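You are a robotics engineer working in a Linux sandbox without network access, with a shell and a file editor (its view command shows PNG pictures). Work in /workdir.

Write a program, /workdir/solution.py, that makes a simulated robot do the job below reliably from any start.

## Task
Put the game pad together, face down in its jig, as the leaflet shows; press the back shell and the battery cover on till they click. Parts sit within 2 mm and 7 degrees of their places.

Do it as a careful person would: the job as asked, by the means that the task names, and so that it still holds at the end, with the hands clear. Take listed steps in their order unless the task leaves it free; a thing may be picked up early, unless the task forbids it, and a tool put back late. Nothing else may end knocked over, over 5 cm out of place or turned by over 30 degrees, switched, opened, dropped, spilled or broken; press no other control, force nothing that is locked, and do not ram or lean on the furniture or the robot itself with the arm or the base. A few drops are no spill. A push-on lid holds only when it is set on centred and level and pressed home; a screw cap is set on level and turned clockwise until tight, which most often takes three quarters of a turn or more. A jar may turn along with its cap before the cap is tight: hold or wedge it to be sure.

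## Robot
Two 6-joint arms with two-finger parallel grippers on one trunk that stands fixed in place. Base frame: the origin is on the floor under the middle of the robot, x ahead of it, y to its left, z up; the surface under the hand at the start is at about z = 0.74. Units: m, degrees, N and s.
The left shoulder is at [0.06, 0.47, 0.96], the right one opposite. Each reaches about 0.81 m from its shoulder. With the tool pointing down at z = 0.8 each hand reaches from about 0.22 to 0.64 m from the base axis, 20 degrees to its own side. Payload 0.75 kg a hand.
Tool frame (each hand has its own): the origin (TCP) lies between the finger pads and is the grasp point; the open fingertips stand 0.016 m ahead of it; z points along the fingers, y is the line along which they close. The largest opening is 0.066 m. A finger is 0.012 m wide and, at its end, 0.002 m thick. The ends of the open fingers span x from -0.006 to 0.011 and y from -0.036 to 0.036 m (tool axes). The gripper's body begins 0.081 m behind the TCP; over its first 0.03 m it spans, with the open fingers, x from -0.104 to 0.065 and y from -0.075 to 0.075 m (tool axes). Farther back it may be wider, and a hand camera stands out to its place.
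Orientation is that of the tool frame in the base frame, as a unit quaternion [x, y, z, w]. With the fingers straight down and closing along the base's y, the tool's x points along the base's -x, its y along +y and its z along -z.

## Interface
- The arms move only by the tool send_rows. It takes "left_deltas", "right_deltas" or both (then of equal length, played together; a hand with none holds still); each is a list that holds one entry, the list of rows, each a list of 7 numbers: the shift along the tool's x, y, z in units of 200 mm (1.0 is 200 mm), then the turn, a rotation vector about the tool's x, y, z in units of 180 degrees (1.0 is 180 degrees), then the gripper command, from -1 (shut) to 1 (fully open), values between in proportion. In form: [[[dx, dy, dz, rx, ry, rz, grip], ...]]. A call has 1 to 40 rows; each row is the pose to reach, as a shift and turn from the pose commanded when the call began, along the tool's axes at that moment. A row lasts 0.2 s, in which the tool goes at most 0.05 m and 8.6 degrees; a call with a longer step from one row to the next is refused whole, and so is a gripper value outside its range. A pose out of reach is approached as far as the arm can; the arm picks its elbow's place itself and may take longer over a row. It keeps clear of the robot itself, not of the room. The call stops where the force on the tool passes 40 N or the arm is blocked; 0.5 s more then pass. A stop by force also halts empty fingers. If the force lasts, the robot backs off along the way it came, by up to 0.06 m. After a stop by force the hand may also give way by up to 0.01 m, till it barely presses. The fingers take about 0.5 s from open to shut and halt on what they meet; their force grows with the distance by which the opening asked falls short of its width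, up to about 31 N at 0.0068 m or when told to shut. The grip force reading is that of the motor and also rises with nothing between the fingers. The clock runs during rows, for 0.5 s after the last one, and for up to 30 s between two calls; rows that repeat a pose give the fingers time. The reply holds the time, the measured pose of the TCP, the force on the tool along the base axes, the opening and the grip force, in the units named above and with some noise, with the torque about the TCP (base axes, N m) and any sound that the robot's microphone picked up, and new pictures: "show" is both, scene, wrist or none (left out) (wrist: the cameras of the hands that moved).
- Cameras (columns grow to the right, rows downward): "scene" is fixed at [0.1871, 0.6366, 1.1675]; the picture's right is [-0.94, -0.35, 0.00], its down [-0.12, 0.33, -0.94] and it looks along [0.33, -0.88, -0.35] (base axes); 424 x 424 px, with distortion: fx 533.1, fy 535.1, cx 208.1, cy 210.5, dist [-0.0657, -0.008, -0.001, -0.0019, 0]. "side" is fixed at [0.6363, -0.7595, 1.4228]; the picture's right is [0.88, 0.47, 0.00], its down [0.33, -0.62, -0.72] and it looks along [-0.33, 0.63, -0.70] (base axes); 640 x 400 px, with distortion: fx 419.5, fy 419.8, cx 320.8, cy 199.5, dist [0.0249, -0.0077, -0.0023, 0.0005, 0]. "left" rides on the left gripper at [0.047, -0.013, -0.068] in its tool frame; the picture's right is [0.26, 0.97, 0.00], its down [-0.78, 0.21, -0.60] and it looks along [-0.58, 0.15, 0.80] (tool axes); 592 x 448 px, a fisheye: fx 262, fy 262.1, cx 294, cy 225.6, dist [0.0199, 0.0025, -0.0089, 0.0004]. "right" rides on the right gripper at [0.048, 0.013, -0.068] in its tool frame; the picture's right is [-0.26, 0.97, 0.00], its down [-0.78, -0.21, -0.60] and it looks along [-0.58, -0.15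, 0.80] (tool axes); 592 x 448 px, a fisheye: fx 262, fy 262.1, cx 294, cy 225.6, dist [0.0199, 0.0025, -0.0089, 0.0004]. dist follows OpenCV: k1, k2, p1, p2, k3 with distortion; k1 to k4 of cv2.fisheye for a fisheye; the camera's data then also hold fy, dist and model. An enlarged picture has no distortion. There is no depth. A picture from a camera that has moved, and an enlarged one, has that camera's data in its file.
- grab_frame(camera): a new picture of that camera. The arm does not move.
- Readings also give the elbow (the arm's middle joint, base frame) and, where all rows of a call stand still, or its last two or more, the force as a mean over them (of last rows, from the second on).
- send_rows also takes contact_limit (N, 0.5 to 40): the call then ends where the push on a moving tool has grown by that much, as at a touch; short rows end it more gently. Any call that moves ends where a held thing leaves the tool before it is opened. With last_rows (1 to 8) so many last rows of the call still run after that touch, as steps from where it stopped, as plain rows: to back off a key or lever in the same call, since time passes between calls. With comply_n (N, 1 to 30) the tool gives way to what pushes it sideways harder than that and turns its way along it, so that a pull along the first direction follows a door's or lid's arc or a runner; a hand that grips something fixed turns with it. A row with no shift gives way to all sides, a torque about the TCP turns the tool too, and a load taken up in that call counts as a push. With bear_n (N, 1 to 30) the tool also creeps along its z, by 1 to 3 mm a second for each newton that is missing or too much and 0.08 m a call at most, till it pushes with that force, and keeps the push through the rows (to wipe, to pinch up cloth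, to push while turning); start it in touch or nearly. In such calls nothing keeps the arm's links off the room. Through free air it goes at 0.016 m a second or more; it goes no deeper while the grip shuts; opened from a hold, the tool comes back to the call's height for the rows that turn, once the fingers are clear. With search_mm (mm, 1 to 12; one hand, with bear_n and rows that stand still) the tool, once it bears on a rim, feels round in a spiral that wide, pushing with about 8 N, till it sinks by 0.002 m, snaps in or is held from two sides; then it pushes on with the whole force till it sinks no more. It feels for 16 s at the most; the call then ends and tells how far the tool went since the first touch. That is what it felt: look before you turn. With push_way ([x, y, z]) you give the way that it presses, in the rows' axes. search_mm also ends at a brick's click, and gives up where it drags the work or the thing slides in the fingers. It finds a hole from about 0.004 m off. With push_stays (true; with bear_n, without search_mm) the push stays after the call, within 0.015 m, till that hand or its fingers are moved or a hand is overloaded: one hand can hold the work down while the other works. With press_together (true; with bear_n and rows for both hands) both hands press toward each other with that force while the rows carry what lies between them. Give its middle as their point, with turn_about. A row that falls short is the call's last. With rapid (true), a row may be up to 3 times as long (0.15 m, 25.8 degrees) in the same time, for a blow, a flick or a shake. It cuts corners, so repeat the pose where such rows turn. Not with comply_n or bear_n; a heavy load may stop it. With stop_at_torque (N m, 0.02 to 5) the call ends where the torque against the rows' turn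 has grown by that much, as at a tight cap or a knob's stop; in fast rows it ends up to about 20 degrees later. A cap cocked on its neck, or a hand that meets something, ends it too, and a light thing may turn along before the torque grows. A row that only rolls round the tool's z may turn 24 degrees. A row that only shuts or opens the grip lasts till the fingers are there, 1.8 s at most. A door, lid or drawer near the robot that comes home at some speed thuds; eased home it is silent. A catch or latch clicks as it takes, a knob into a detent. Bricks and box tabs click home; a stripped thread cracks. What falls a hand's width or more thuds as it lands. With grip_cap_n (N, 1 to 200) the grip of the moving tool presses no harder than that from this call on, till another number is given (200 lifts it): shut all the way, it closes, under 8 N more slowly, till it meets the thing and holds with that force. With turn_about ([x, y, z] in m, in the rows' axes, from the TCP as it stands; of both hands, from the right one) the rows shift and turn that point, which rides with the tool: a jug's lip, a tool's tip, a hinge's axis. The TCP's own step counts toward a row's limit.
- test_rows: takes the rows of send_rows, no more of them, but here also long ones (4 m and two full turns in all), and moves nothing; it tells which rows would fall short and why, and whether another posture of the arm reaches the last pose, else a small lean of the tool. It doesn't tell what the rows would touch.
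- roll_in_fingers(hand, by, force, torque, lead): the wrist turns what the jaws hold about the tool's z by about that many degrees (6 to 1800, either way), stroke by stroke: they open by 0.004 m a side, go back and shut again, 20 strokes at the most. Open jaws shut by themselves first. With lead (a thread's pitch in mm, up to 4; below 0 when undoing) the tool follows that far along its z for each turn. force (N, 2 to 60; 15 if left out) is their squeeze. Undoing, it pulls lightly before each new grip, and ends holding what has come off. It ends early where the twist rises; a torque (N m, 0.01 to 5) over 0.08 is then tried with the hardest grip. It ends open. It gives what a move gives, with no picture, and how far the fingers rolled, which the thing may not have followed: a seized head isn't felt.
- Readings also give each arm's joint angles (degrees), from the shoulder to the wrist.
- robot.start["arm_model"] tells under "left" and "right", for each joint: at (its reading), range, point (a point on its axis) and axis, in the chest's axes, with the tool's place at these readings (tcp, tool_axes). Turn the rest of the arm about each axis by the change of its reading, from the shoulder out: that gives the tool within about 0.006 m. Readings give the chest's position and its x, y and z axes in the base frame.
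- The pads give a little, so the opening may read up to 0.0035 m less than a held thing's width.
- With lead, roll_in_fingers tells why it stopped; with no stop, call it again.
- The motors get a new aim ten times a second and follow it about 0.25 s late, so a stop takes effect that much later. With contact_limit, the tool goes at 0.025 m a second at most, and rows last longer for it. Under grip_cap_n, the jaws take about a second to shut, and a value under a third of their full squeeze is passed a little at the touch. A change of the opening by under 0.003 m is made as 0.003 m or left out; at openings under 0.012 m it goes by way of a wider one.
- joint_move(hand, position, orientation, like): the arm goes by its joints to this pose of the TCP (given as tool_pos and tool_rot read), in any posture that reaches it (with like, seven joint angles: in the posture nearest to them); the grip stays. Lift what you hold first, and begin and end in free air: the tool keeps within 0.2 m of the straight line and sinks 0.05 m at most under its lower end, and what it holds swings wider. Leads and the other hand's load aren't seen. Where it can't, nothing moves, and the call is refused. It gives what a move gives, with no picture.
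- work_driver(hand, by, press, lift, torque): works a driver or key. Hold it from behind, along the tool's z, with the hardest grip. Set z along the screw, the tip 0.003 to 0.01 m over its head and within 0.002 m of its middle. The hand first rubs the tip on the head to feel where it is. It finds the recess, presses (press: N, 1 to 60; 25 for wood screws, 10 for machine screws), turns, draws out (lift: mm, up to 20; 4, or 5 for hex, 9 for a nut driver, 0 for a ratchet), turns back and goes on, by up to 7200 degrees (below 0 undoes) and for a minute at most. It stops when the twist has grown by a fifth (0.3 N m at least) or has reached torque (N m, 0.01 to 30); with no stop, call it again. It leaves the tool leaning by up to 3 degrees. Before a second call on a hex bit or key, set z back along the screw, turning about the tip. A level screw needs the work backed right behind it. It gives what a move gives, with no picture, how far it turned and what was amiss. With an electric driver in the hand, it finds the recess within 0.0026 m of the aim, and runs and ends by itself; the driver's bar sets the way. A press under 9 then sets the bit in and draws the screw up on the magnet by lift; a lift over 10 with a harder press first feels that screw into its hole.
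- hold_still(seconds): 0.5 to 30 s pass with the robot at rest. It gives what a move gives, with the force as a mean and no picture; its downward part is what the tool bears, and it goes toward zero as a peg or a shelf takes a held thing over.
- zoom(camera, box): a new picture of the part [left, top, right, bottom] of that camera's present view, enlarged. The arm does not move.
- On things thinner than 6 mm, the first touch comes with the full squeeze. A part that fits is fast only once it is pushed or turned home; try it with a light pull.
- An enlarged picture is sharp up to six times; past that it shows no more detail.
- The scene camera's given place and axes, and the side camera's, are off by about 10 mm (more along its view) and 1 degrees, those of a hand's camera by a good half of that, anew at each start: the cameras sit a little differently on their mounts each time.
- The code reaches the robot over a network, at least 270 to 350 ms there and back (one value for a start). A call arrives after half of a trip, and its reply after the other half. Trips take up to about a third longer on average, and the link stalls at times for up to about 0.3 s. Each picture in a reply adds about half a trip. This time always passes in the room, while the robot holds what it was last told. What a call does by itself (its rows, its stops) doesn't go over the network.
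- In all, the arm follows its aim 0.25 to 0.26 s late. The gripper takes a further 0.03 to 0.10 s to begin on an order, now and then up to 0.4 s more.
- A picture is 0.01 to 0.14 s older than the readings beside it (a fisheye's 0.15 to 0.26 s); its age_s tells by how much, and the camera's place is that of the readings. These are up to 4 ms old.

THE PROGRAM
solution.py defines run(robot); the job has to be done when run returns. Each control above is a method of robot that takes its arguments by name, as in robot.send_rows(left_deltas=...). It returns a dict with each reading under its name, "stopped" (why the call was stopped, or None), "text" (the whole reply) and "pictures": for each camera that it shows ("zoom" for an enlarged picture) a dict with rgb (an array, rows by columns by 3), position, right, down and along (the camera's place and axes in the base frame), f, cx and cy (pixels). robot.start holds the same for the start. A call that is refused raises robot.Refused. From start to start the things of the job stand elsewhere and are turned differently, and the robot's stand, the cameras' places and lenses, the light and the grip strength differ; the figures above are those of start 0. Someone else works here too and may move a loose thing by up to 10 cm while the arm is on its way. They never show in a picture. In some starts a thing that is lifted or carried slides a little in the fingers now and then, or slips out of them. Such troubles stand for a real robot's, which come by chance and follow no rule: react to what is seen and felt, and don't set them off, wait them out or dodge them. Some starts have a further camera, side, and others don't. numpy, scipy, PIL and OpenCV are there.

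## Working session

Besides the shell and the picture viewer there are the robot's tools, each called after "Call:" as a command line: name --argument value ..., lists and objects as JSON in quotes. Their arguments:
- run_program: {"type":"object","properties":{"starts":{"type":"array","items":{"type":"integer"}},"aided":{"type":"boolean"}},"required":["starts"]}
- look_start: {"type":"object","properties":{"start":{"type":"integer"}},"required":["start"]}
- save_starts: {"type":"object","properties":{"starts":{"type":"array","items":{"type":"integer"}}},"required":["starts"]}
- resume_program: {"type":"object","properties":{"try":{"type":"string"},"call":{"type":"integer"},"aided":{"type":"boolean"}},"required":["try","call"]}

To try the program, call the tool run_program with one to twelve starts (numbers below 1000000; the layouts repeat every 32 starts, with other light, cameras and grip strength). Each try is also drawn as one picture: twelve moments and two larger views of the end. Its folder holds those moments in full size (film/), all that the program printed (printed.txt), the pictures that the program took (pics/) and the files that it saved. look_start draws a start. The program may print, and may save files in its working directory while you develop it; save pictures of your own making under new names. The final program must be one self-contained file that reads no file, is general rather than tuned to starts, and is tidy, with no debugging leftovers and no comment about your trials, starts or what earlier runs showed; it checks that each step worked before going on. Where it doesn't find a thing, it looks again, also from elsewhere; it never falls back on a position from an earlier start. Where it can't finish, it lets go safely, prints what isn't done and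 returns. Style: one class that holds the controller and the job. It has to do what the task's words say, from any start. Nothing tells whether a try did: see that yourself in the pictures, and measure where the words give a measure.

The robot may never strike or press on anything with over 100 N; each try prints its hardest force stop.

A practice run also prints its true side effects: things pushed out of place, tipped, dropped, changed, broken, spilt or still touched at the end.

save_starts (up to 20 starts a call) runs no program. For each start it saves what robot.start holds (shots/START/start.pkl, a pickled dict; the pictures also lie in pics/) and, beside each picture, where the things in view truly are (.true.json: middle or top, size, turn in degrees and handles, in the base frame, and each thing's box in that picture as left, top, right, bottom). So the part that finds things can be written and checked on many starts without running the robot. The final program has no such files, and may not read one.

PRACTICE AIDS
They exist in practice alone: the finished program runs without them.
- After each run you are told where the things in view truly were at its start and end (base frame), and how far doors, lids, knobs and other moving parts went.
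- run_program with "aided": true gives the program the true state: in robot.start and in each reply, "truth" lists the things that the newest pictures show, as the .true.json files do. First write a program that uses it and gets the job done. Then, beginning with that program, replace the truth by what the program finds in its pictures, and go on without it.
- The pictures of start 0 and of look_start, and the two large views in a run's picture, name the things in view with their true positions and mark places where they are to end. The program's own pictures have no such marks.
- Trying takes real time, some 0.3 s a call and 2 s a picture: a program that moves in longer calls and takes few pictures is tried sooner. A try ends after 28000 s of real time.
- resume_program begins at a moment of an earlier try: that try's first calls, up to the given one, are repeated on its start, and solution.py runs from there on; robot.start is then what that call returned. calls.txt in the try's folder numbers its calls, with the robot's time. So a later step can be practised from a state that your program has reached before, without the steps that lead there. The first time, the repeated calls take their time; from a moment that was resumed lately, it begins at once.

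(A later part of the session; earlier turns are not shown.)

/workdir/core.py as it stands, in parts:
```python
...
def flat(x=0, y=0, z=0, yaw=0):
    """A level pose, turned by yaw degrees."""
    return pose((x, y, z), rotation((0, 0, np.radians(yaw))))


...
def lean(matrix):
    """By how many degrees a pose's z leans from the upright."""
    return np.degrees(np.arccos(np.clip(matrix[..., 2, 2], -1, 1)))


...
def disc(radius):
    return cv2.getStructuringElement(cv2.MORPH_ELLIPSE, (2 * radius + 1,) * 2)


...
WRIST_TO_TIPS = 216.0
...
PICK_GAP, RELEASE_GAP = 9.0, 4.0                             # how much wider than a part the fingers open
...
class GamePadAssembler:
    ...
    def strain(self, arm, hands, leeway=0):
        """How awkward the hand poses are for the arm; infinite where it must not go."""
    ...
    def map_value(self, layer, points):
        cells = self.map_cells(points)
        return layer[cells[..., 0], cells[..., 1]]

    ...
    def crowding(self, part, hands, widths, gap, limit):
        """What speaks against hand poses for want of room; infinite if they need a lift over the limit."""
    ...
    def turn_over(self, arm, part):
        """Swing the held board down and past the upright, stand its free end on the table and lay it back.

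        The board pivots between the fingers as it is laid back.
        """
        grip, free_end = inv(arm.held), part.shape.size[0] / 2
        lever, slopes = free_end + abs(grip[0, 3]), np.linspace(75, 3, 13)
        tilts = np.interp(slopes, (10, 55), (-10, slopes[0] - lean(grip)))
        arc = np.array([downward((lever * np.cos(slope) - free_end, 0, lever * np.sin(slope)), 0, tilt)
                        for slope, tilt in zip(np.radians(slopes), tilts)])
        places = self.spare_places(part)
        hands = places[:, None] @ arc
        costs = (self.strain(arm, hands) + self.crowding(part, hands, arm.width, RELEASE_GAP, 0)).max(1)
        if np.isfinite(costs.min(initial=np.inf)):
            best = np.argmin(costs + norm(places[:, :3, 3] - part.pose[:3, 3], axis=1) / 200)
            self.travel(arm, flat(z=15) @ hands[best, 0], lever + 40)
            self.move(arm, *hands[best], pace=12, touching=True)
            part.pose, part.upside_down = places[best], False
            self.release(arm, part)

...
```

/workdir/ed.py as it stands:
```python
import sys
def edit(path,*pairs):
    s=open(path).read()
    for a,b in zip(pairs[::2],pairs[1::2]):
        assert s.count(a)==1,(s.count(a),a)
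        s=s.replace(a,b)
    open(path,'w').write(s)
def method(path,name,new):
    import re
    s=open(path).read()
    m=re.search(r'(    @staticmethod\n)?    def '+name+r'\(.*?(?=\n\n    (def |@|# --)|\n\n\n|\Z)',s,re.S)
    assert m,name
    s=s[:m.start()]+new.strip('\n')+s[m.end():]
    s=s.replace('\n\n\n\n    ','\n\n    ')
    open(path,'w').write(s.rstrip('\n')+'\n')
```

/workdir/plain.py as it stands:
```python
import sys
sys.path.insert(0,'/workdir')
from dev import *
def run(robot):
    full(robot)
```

Call:
run_program --starts '[662,601,618,605]'

```text
start 662: the program ran to its end; ended at 397 s after 134 calls; force stops 0; side effects: none; picture: runs/090_start662/film.png
truly, at the start (base frame, m): orange pad button middle [0.384, -0.114, 0.746], turned 148.0 degrees; cream pad button middle [0.418, -0.18, 0.746], turned 81.0 degrees; cream pad button middle [0.591, -0.122, 0.746], turned -111.0 degrees; orange pad button middle [0.586, -0.05, 0.746], turned 37.0 degrees; direction key middle [0.442, 0.163, 0.746], turned -34.0 degrees; start key strip middle [0.41, -0.036, 0.745], turned -121.0 degrees; contact rubber middle [0.565, 0.23, 0.756], turned -90.0 degrees; contact rubber middle [0.565, 0.154, 0.756], turned -90.0 degrees; pad circuit board middle [0.626, 0.192, 0.758], turned -90.0 degrees; battery pack middle [0.427, 0.046, 0.744], turned -49.0 degrees; back shell middle [0.499, -0.211, 0.749], turned 72.0 degrees; battery cover middle [0.63, 0.046, 0.746], turned 135.0 degrees; front shell middle [0.525, 0.0, 0.759], turned -90.0 degrees; ribbed rest middle [0.596, 0.192, 0.747], turned -90.0 degrees; polish bottle middle [0.35, -0.382, 0.776], turned -95.0 degrees; alcohol bottle middle [0.425, -0.382, 0.783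], turned -80.0 degrees
truly, at the end (base frame, m): orange pad button middle [0.384, -0.114, 0.746], turned 148.0 degrees; cream pad button middle [0.418, -0.18, 0.746], turned 81.0 degrees; cream pad button middle [0.591, -0.122, 0.746], turned -111.0 degrees; orange pad button middle [0.586, -0.05, 0.746], turned 37.0 degrees; direction key middle [0.442, 0.163, 0.746], turned -34.0 degrees; start key strip middle [0.41, -0.036, 0.745], turned -121.0 degrees; contact rubber middle [0.565, 0.23, 0.756], turned -90.0 degrees; contact rubber middle [0.565, 0.154, 0.756], turned -90.0 degrees; pad circuit board middle [0.413, 0.297, 0.744], turned 76.0 degrees; battery pack middle [0.427, 0.046, 0.744], turned -49.0 degrees; back shell middle [0.499, -0.211, 0.749], turned 72.0 degrees; battery cover middle [0.63, 0.046, 0.746], turned 135.0 degrees; yellow lead middle [0.422, 0.481, 0.743]; polish bottle middle [0.35, -0.382, 0.776], turned -95.0 degrees; yellow plug middle [0.534, 0.447, 0.746], turned -90.0 degrees; alcohol bottle middle [0.425, -0.382, 0.783], turned -80.0 degrees
U>D>U>D>U>D 396.0

start 601: the program ran to its end; ended at 425 s after 131 calls; force stops 0; side effects: none; picture: runs/090_start601/film.png
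truly, at the start (base frame, m): orange pad button middle [0.334, 0.002, 0.746], turned 72.0 degrees; cream pad button middle [0.469, -0.277, 0.746], turned 52.0 degrees; cream pad button middle [0.331, -0.082, 0.746], turned -38.0 degrees; orange pad button middle [0.344, -0.261, 0.746], turned 111.0 degrees; direction key middle [0.406, -0.16, 0.746], turned -118.0 degrees; start key strip middle [0.302, 0.222, 0.745], turned 14.0 degrees; contact rubber middle [0.478, 0.297, 0.756], turned -101.0 degrees; contact rubber middle [0.463, 0.223, 0.756], turned -101.0 degrees; pad circuit board middle [0.531, 0.248, 0.758], turned -101.0 degrees; battery pack middle [0.287, -0.022, 0.744], turned 7.0 degrees; back shell middle [0.57, -0.207, 0.749], turned -91.0 degrees; battery cover middle [0.561, 0.035, 0.746], turned -115.0 degrees; ribbed rest middle [0.501, 0.254, 0.747], turned -101.0 degrees; front shell middle [0.475, 0.0, 0.759], turned -90.0 degrees; alcohol bottle middle [0.375, -0.382, 0.783], turned -80.0 degrees; polish bottle middle [0.3, -0.382, 0.776], turned -95.0 degrees
truly, at the end (base frame, m): orange pad button middle [0.334, 0.002, 0.746], turned 72.0 degrees; cream pad button middle [0.469, -0.277, 0.746], turned 52.0 degrees; cream pad button middle [0.331, -0.082, 0.746], turned -38.0 degrees; orange pad button middle [0.344, -0.261, 0.746], turned 111.0 degrees; direction key middle [0.406, -0.16, 0.746], turned -118.0 degrees; start key strip middle [0.302, 0.222, 0.745], turned 14.0 degrees; contact rubber middle [0.478, 0.297, 0.756], turned -101.0 degrees; contact rubber middle [0.463, 0.223, 0.756], turned -101.0 degrees; pad circuit board middle [0.381, 0.272, 0.744], turned -106.0 degrees; battery pack middle [0.287, -0.022,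 0.744], turned 7.0 degrees; back shell middle [0.57, -0.207, 0.749], turned -91.0 degrees; battery cover middle [0.561, 0.035, 0.746], turned -115.0 degrees; ribbed rest middle [0.501, 0.254, 0.747], turned -101.0 degrees; polish bottle middle [0.3, -0.382, 0.776], turned -95.0 degrees; alcohol bottle middle [0.375, -0.382, 0.783], turned -80.0 degrees; yellow plug middle [0.484, 0.447, 0.746], turned -90.0 degrees
U>D>U>D>U>D 424.8

start 618: the program ran to its end; ended at 394 s after 133 calls; force stops 0; side effects: none; picture: runs/090_start618/film.png
truly, at the start (base frame, m): orange pad button middle [0.333, -0.306, 0.746], turned -36.0 degrees; cream pad button middle [0.605, -0.249, 0.746], turned -89.0 degrees; cream pad button middle [0.391, -0.373, 0.746], turned -147.0 degrees; orange pad button middle [0.387, -0.091, 0.746], turned 171.0 degrees; direction key middle [0.378, -0.046, 0.746], turned -174.0 degrees; start key strip middle [0.388, -0.289, 0.745], turned 98.0 degrees; contact rubber middle [0.514, 0.162, 0.756], turned -88.0 degrees; contact rubber middle [0.516, 0.086, 0.756], turned -88.0 degrees; pad circuit board middle [0.576, 0.126, 0.758], turned -88.0 degrees; battery pack middle [0.305, 0.054, 0.744], turned -28.0 degrees; back shell middle [0.505, -0.269, 0.749], turned -174.0 degrees; battery cover middle [0.381, 0.07, 0.746], turned -35.0 degrees; front shell middle [0.475, -0.1, 0.759], turned -90.0 degrees; ribbed rest middle [0.546, 0.125, 0.747], turned -88.0 degrees; yellow plug middle [0.484, 0.347, 0.746], turned -90.0 degrees; yellow lead middle [0.372, 0.381, 0.743]
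truly, at the end (base frame, m): orange pad button middle [0.333, -0.306, 0.746], turned -36.0 degrees; cream pad button middle [0.605, -0.249, 0.746], turned -89.0 degrees; cream pad button middle [0.391, -0.373, 0.746], turned -147.0 degrees; orange pad button middle [0.387, -0.091, 0.746], turned 171.0 degrees; direction key middle [0.378, -0.046, 0.746], turned -174.0 degrees; start key strip middle [0.388, -0.289, 0.745], turned 98.0 degrees; contact rubber middle [0.514, 0.162, 0.756], turned -88.0 degrees; contact rubber middle [0.516, 0.086, 0.756], turned -88.0 degrees; pad circuit board middle [0.398, 0.225, 0.744], turned -135.0 degrees; battery pack middle [0.305, 0.054, 0.744], turned -28.0 degrees; back shell middle [0.505, -0.269, 0.749], turned -174.0 degrees; battery cover middle [0.381, 0.07, 0.746], turned -35.0 degrees; yellow plug middle [0.484, 0.347, 0.746], turned -90.0 degrees; yellow lead middle [0.372, 0.381, 0.743]; ribbed rest middle [0.546, 0.125, 0.747], turned -88.0 degrees; yellow plug middle [0.49, 0.413, 0.746], turned -90.0 degrees
U>D>U>D>U>D 393.4

start 605: the program ran to its end; ended at 396 s after 134 calls; force stops 0; side effects: none; picture: runs/090_start605/film.png
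truly, at the start (base frame, m): orange pad button middle [0.379, 0.024, 0.746], turned 147.0 degrees; cream pad button middle [0.544, -0.129, 0.746], turned 5.0 degrees; cream pad button middle [0.537, -0.182, 0.746], turned 18.0 degrees; orange pad button middle [0.547, 0.041, 0.746], turned 53.0 degrees; direction key middle [0.367, 0.367, 0.746], turned 128.0 degrees; start key strip middle [0.443, -0.133, 0.745], turned -105.0 degrees; contact rubber middle [0.496, 0.302, 0.756], turned -99.0 degrees; contact rubber middle [0.484, 0.227, 0.756], turned -99.0 degrees; pad circuit board middle [0.55, 0.255, 0.758], turned -99.0 degrees; battery pack middle [0.301, 0.216, 0.744], turned -40.0 degrees; back shell middle [0.332, -0.144, 0.749], turned 92.0 degrees; battery cover middle [0.576, 0.131, 0.746], turned -90.0 degrees; front shell middle [0.475, 0.05, 0.759], turned -90.0 degrees; alcohol bottle middle [0.375, -0.332, 0.783], turned -80.0 degrees; polish bottle middle [0.3, -0.332, 0.776], turned -95.0 degrees; swab tube middle [0.455, -0.331, 0.783], turned -85.0 degrees
truly, at the end (base frame, m): orange pad button middle [0.379, 0.024, 0.746], turned 147.0 degrees; cream pad button middle [0.544, -0.129, 0.746], turned 5.0 degrees; cream pad button middle [0.537, -0.182, 0.746], turned 18.0 degrees; orange pad button middle [0.547, 0.041, 0.746], turned 53.0 degrees; direction key middle [0.367, 0.367, 0.746], turned 128.0 degrees; start key strip middle [0.443, -0.133, 0.745], turned -105.0 degrees; contact rubber middle [0.496, 0.302, 0.756], turned -99.0 degrees; contact rubber middle [0.484, 0.227, 0.756], turned -99.0 degrees; pad circuit board middle [0.36, 0.27, 0.744], turned -135.0 degrees; battery pack middle [0.3, 0.215, 0.744], turned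 -43.0 degrees; back shell middle [0.332, -0.144, 0.749], turned 92.0 degrees; battery cover middle [0.576, 0.131, 0.746], turned -90.0 degrees; polish bottle middle [0.3, -0.332, 0.776], turned -95.0 degrees; alcohol bottle middle [0.375, -0.332, 0.783], turned -80.0 degrees; ribbed rest middle [0.52, 0.26, 0.747], turned -99.0 degrees; swab tube middle [0.455, -0.331, 0.783], turned -85.0 degrees
U>D>U>D>U>D 395.3
```

```bash
cd /workdir && cp old/core_087.py solution.py; for r in runs/090*; do echo "## $r $(cat $r/printed.txt | tail -3)"; sed -n '/=====/,$p' $r/log.txt | grep -E "SIDE|PLAN|TURN|TEXT|STOP|PICK_UP False" | cut -c1-130; done
```

```text
## runs/090_start601 U>D>U>D>U>D 424.8
 143.4 PLAN board [523.8 251.8 754.5 y79.8 t0.0] left c9.1 w46 l-3.5 tilt25 off [-15.   0.] 
 174.9 SIDE U [525.4 253.1 756.0 y-100.4 t0.1]
 174.9 PLAN board [525.4 253.1 756.0 y-100.4 t0.1] left c9.0 w46 l-3.5 tilt40 off [-36.   0.] 
 220.6 TURN_OVER False [370.0 260.0 741.0 y-105.0 t0.0]
 220.6 PLAN board [370.0 260.0 741.0 y-105.0 t0.0] left c8.0 w46 l0 tilt30 off [-15.   0.] 
 225.4 SIDE D [372.6 267.7 747.2 y-102.7 t0.5]
 225.4 PLAN board [372.6 267.7 747.2 y-102.7 t0.5] left c8.9 w46 l-3.5 tilt40 off [-36.   0.] 
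 263.1 STOP stopped in row 25 (left hand): the held thing left the tool; the commanded pose is now the measured one
 263.1 TEXT ['stopped in row 25 (left hand): the held thing left the tool; the commanded pose is now the measured one']
 267.8 TURN_OVER False [370.0 260.0 741.0 y-105.0 t0.0]
 267.8 PLAN board [370.0 260.0 741.0 y-105.0 t0.0] left c8.0 w46 l0 tilt30 off [-15.   0.] 
 273.3 SIDE U [380.5 271.3 741.6 y-81.4 t0.5]
 273.3 PLAN board [380.5 271.3 741.6 y-81.4 t0.5] left c13.8 w46 l0 tilt40 off [36. -0.] 
 329.0 TURN_OVER False [370.0 260.0 741.0 y-105.0 t0.0]
 329.0 PLAN board [370.0 260.0 741.0 y-105.0 t0.0] left c8.0 w46 l0 tilt30 off [-15.   0.] 
 333.8 SIDE D [374.5 273.1 747.6 y74.9 t0.3]
 333.8 PLAN board [374.5 273.1 747.6 y74.9 t0.3] left c9.0 w46 l-3.5 tilt40 off [36. -0.] 
 369.2 STOP stopped in row 31 (left hand): the held thing left the tool; the commanded pose is now the measured one
 369.2 TEXT ['stopped in row 31 (left hand): the held thing left the tool; the commanded pose is now the measured one']
 374.4 TURN_OVER False [370.0 260.0 741.0 y-105.0 t0.0]
 374.4 PLAN board [370.0 260.0 741.0 y-105.0 t0.0] left c8.0 w46 l0 tilt30 off [-15.   0.] 
 379.3 SIDE U [364.0 272.0 741.7 y75.3 t0.3]
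 379.3 PLAN board [364.0 272.0 741.7 y75.3 t0.3] left c11.9 w46 l0 tilt40 off [36. -0.] 
 420.0 TURN_OVER False [370.0 260.0 741.0 y-105.0 t0.0]
 420.0 PLAN board [370.0 260.0 741.0 y-105.0 t0.0] left c8.0 w46 l0 tilt30 off [-15.   0.] 
 424.8 SIDE D [374.8 274.8 747.5 y75.1 t0.3]
## runs/090_start605 U>D>U>D>U>D 395.3
 137.4 PLAN board [548.2 253.8 754.9 y81.2 t0.0] left c8.9 w46 l-3.5 tilt15 off [-16.   0.] 
 164.6 SIDE U [549.9 255.7 756.3 y-98.6 t0.1]
 164.6 PLAN board [549.9 255.7 756.3 y-98.6 t0.1] left c9.0 w46 l-3.5 tilt40 off [-36.   0.] 
 210.2 TURN_OVER False [370.0 280.0 741.4 y45.0 t0.0]
 210.2 PLAN board [370.0 280.0 741.4 y45.0 t0.0] left c6.6 w46 l0 tilt20 off [-16.   0.] 
 214.2 SIDE D [365.8 272.5 747.2 y43.1 t0.3]
 214.2 PLAN board [365.8 272.5 747.2 y43.1 t0.3] left c9.0 w46 l-3.5 tilt40 off [-36.   0.] 
 257.2 TURN_OVER False [370.0 280.0 741.4 y45.0 t0.0]
 257.2 PLAN board [370.0 280.0 741.4 y45.0 t0.0] left c6.6 w46 l0 tilt20 off [-16.   0.] 
 261.3 SIDE U [365.8 275.8 741.3 y43.6 t0.2]
 261.3 PLAN board [365.8 275.8 741.3 y43.6 t0.2] left c12.0 w46 l0 tilt40 off [-36.   0.] 
 301.7 TURN_OVER False [370.0 280.0 741.4 y45.0 t0.0]
 301.7 PLAN board [370.0 280.0 741.4 y45.0 t0.0] left c6.6 w46 l0 tilt20 off [-16.   0.] 
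 305.8 SIDE D [358.7 269.4 747.0 y44.9 t0.2]
 305.8 PLAN board [358.7 269.4 747.0 y44.9 t0.2] left c9.1 w46 l-3.5 tilt40 off [-36.   0.] 
 343.9 STOP stopped in row 31 (left hand): the held thing left the tool; the commanded pose is now the measured one
 343.9 TEXT ['stopped in row 31 (left hand): the held thing left the tool; the commanded pose is now the measured one']
 348.7 TURN_OVER False [370.0 280.0 741.4 y45.0 t0.0]
 348.7 PLAN board [370.0 280.0 741.4 y45.0 t0.0] left c6.6 w46 l0 tilt20 off [-16.   0.] 
 353.1 SIDE U [357.7 281.9 741.1 y44.0 t0.2]
 353.1 PLAN board [357.7 281.9 741.1 y44.0 t0.2] left c12.1 w46 l0 tilt40 off [-36.   0.] 
 391.1 TURN_OVER False [370.0 280.0 741.4 y45.0 t0.0]
 391.1 PLAN board [370.0 280.0 741.4 y45.0 t0.0] left c6.6 w46 l0 tilt20 off [-16.   0.] 
 395.3 SIDE D [359.3 269.5 746.9 y45.5 t0.1]
## runs/090_start618 U>D>U>D>U>D 393.4
 139.3 PLAN board [575.0 130.7 753.2 y-88.0 t0.0] left c17.7 w46 l-3.5 tilt40 off [-31.   0.] 
 162.1 SIDE U [577.8 130.5 753.0 y-88.0 t0.0]
 162.1 PLAN board [577.8 130.5 753.0 y-88.0 t0.0] left c9.4 w46 l-3.5 tilt40 off [-36.   0.] 
 192.5 STOP stopped in row 19 (left hand): the held thing left the tool; the commanded pose is now the measured one
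 192.5 TEXT ['the left forearm leant on something, up to 28 N', 'stopped in row 19 (left hand): the held thing left the tool; the 
 197.1 TURN_OVER False [410.0 240.0 739.7 y45.0 t0.0]
 197.1 PLAN board [410.0 240.0 739.7 y45.0 t0.0] left c19.2 w46 l0 tilt10 off [-17.   0.] spare [310.0 -40.0 739.7 y-90.0 t0.0]
 202.6 SIDE D [391.6 203.8 744.8 y37.9 t0.6]
 202.6 PLAN board [391.6 203.8 744.8 y37.9 t0.6] left c9.0 w46 l-3.5 tilt40 off [-36.   0.] 
 252.2 TURN_OVER False [390.0 200.0 739.7 y-120.0 t0.0]
 252.2 PLAN board [390.0 200.0 739.7 y-120.0 t0.0] left c19.2 w46 l0 tilt10 off [-17.   0.] spare [310.0 -40.0 739.7 y-90.0 t0.0]
 256.0 SIDE U [394.2 208.5 739.1 y-119.0 t0.1]
 256.0 PLAN board [394.2 208.5 739.1 y-119.0 t0.1] left c12.2 w46 l0 tilt40 off [-36.   0.] 
 297.9 TURN_OVER False [390.0 200.0 739.7 y-120.0 t0.0]
 297.9 PLAN board [390.0 200.0 739.7 y-120.0 t0.0] left c19.2 w46 l0 tilt10 off [-17.   0.] spare [310.0 -40.0 739.7 y-90.0 t0.0]
 301.6 SIDE D [396.7 213.7 744.9 y-119.5 t0.7]
 301.6 PLAN board [396.7 213.7 744.9 y-119.5 t0.7] left c9.2 w46 l-3.5 tilt40 off [-36.   0.] 
 344.0 TEXT ['the left forearm leant on something, up to 31 N']
 348.4 TURN_OVER False [410.0 240.0 739.7 y45.0 t0.0]
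 348.4 PLAN board [410.0 240.0 739.7 y45.0 t0.0] left c19.2 w46 l0 tilt10 off [-17.   0.] spare [310.0 -40.0 739.7 y-90.0 t0.0]
 352.0 SIDE U [404.2 236.5 739.0 y42.9 t0.2]
 352.0 PLAN board [404.2 236.5 739.0 y42.9 t0.2] left c12.1 w46 l0 tilt40 off [-36.   0.] 
 385.4 TEXT ['the left forearm leant on something, up to 29 N']
 389.7 TURN_OVER False [410.0 240.0 739.7 y45.0 t0.0]
 389.7 PLAN board [410.0 240.0 739.7 y45.0 t0.0] left c19.2 w46 l0 tilt10 off [-17.   0.] spare [310.0 -40.0 739.7 y-90.0 t0.0]
 393.4 SIDE D [398.7 229.3 744.8 y45.3 t0.4]
## runs/090_start662 U>D>U>D>U>D 396.0
 140.8 PLAN board [620.7 182.8 754.0 y90.0 t0.0] left c37.6 w46 l-3.5 tilt35 off [15. -0.] spare [370.0 140.0 740.5 y-120.0 t0.0]
 162.6 SIDE U [624.6 187.5 755.2 y-90.6 t0.2]
 162.6 PLAN board [624.6 187.5 755.2 y-90.6 t0.2] left c17.0 w46 l-3.5 tilt40 off [-31.   0.] 
 202.5 TURN_OVER False [450.0 280.0 740.5 y-105.0 t0.0]
 202.5 PLAN board [450.0 280.0 740.5 y-105.0 t0.0] left c14.6 w46 l0 tilt40 off [-31.   0.] 
 208.3 SIDE D [455.9 289.8 747.1 y-103.4 t0.4]
 208.3 PLAN board [455.9 289.8 747.1 y-103.4 t0.4] left c9.1 w46 l-3.5 tilt40 off [-36.   0.] 
 248.0 STOP stopped in row 25 (left hand): the held thing left the tool; the commanded pose is now the measured one
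 248.0 TEXT ['stopped in row 25 (left hand): the held thing left the tool; the commanded pose is now the measured one']
 252.9 TURN_OVER False [430.0 280.0 740.5 y-105.0 t0.0]
 252.9 PLAN board [430.0 280.0 740.5 y-105.0 t0.0] left c14.5 w46 l0 tilt40 off [-31.   0.] 
 259.3 SIDE U [439.7 289.1 741.5 y-84.9 t0.3]
 259.3 PLAN board [439.7 289.1 741.5 y-84.9 t0.3] left c11.7 w46 l0 tilt40 off [-36.   0.] 
 301.0 TURN_OVER False [430.0 280.0 740.5 y-105.0 t0.0]
 301.0 PLAN board [430.0 280.0 740.5 y-105.0 t0.0] left c14.5 w46 l0 tilt40 off [-31.   0.] 
 306.6 SIDE D [435.3 294.1 747.1 y-103.1 t0.1]
 306.6 PLAN board [435.3 294.1 747.1 y-103.1 t0.1] left c9.1 w46 l-3.5 tilt40 off [-36.   0.] 
 342.1 STOP stopped in row 30 (left hand): the held thing left the tool; the commanded pose is now the measured one
 342.1 TEXT ['stopped in row 30 (left hand): the held thing left the tool; the commanded pose is now the measured one']
 347.2 TURN_OVER False [430.0 280.0 740.5 y-105.0 t0.0]
 347.2 PLAN board [430.0 280.0 740.5 y-105.0 t0.0] left c14.5 w46 l0 tilt40 off [-31.   0.] 
 352.9 SIDE U [422.9 291.4 741.2 y-103.1 t0.0]
 352.9 PLAN board [422.9 291.4 741.2 y-103.1 t0.0] left c12.1 w46 l0 tilt40 off [-36.   0.] 
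 390.1 TURN_OVER False [410.0 280.0 740.5 y-105.0 t0.0]
 390.1 PLAN board [410.0 280.0 740.5 y-105.0 t0.0] left c14.5 w46 l0 tilt40 off [-31.   0.] 
 396.0 SIDE D [412.5 292.7 746.9 y-104.5 t0.5]
```

```bash
cd /workdir && cat > e12.py <<'EOF'
from ed import edit
edit('core.py',
"""(-10, slopes[0] - lean(grip)))""", """(-25, slopes[0] - lean(grip)))""",
"""        costs = (self.strain(arm, hands) + self.crowding(part, hands, arm.width, RELEASE_GAP, 0)).max(1)
""",
"""        under_wrist = self.map_value(cv2.dilate(self.clutter, disc(40)), (hands @ flat(z=-WRIST_TO_TIPS))[..., :3, 3])
        costs = self.strain(arm, hands) + self.crowding(part, hands, arm.width, RELEASE_GAP, 0) + under_wrist / 5
        costs = costs.max(1)
""")
EOF
python e12.py; for r in runs/06[2-9]* runs/07* runs/08[0-7]*; do t=$(grep -hE "FAILED|Stopped|Not fitted|PERCHED|rim" $r/printed.txt | head -1 | cut -c1-90); [ -n "$t" ] && echo "$r $t"; done; grep -l "leant on" runs/0[5-8]*/log.txt | wc -l;  grep -H "leant on" runs/0[678]*/log.txt | cut -c1-140 | head -20
cp plain.py solution.py
```

```text
runs/062_start418 FAILED no rubber is to be found 892.0
runs/062_start421 FAILED the rubber cannot be brought into its place 2952.7
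runs/062_start426 FAILED no rubber is to be found 822.7
runs/062_start428 FAILED no rubber is to be found 833.8
runs/062_start431 FAILED no board is to be found 1032.1
runs/062_start434 FAILED no back shell is to be found 1101.9
runs/063_start418 FAILED the rubber cannot be brought into its place 1180.8
runs/063_start431 FAILED the start strip cannot be brought into its place 442.9
runs/063_start467 FAILED the back shell cannot be brought into its place 4057.7
runs/065_start27 Stopped, as the rubber cannot be brought into its place. Not fitted: rubber, board, back s
runs/078_start524 FAILED the board cannot be brought into its place 3431.3
runs/078_start533 done 1415.3 PERCHED
runs/080_start603 FAILED the back shell cannot be brought into its place 953.1
runs/080_start615 FAILED no cover is to be found 3064.2
runs/081_start615 PERCHED
0
```

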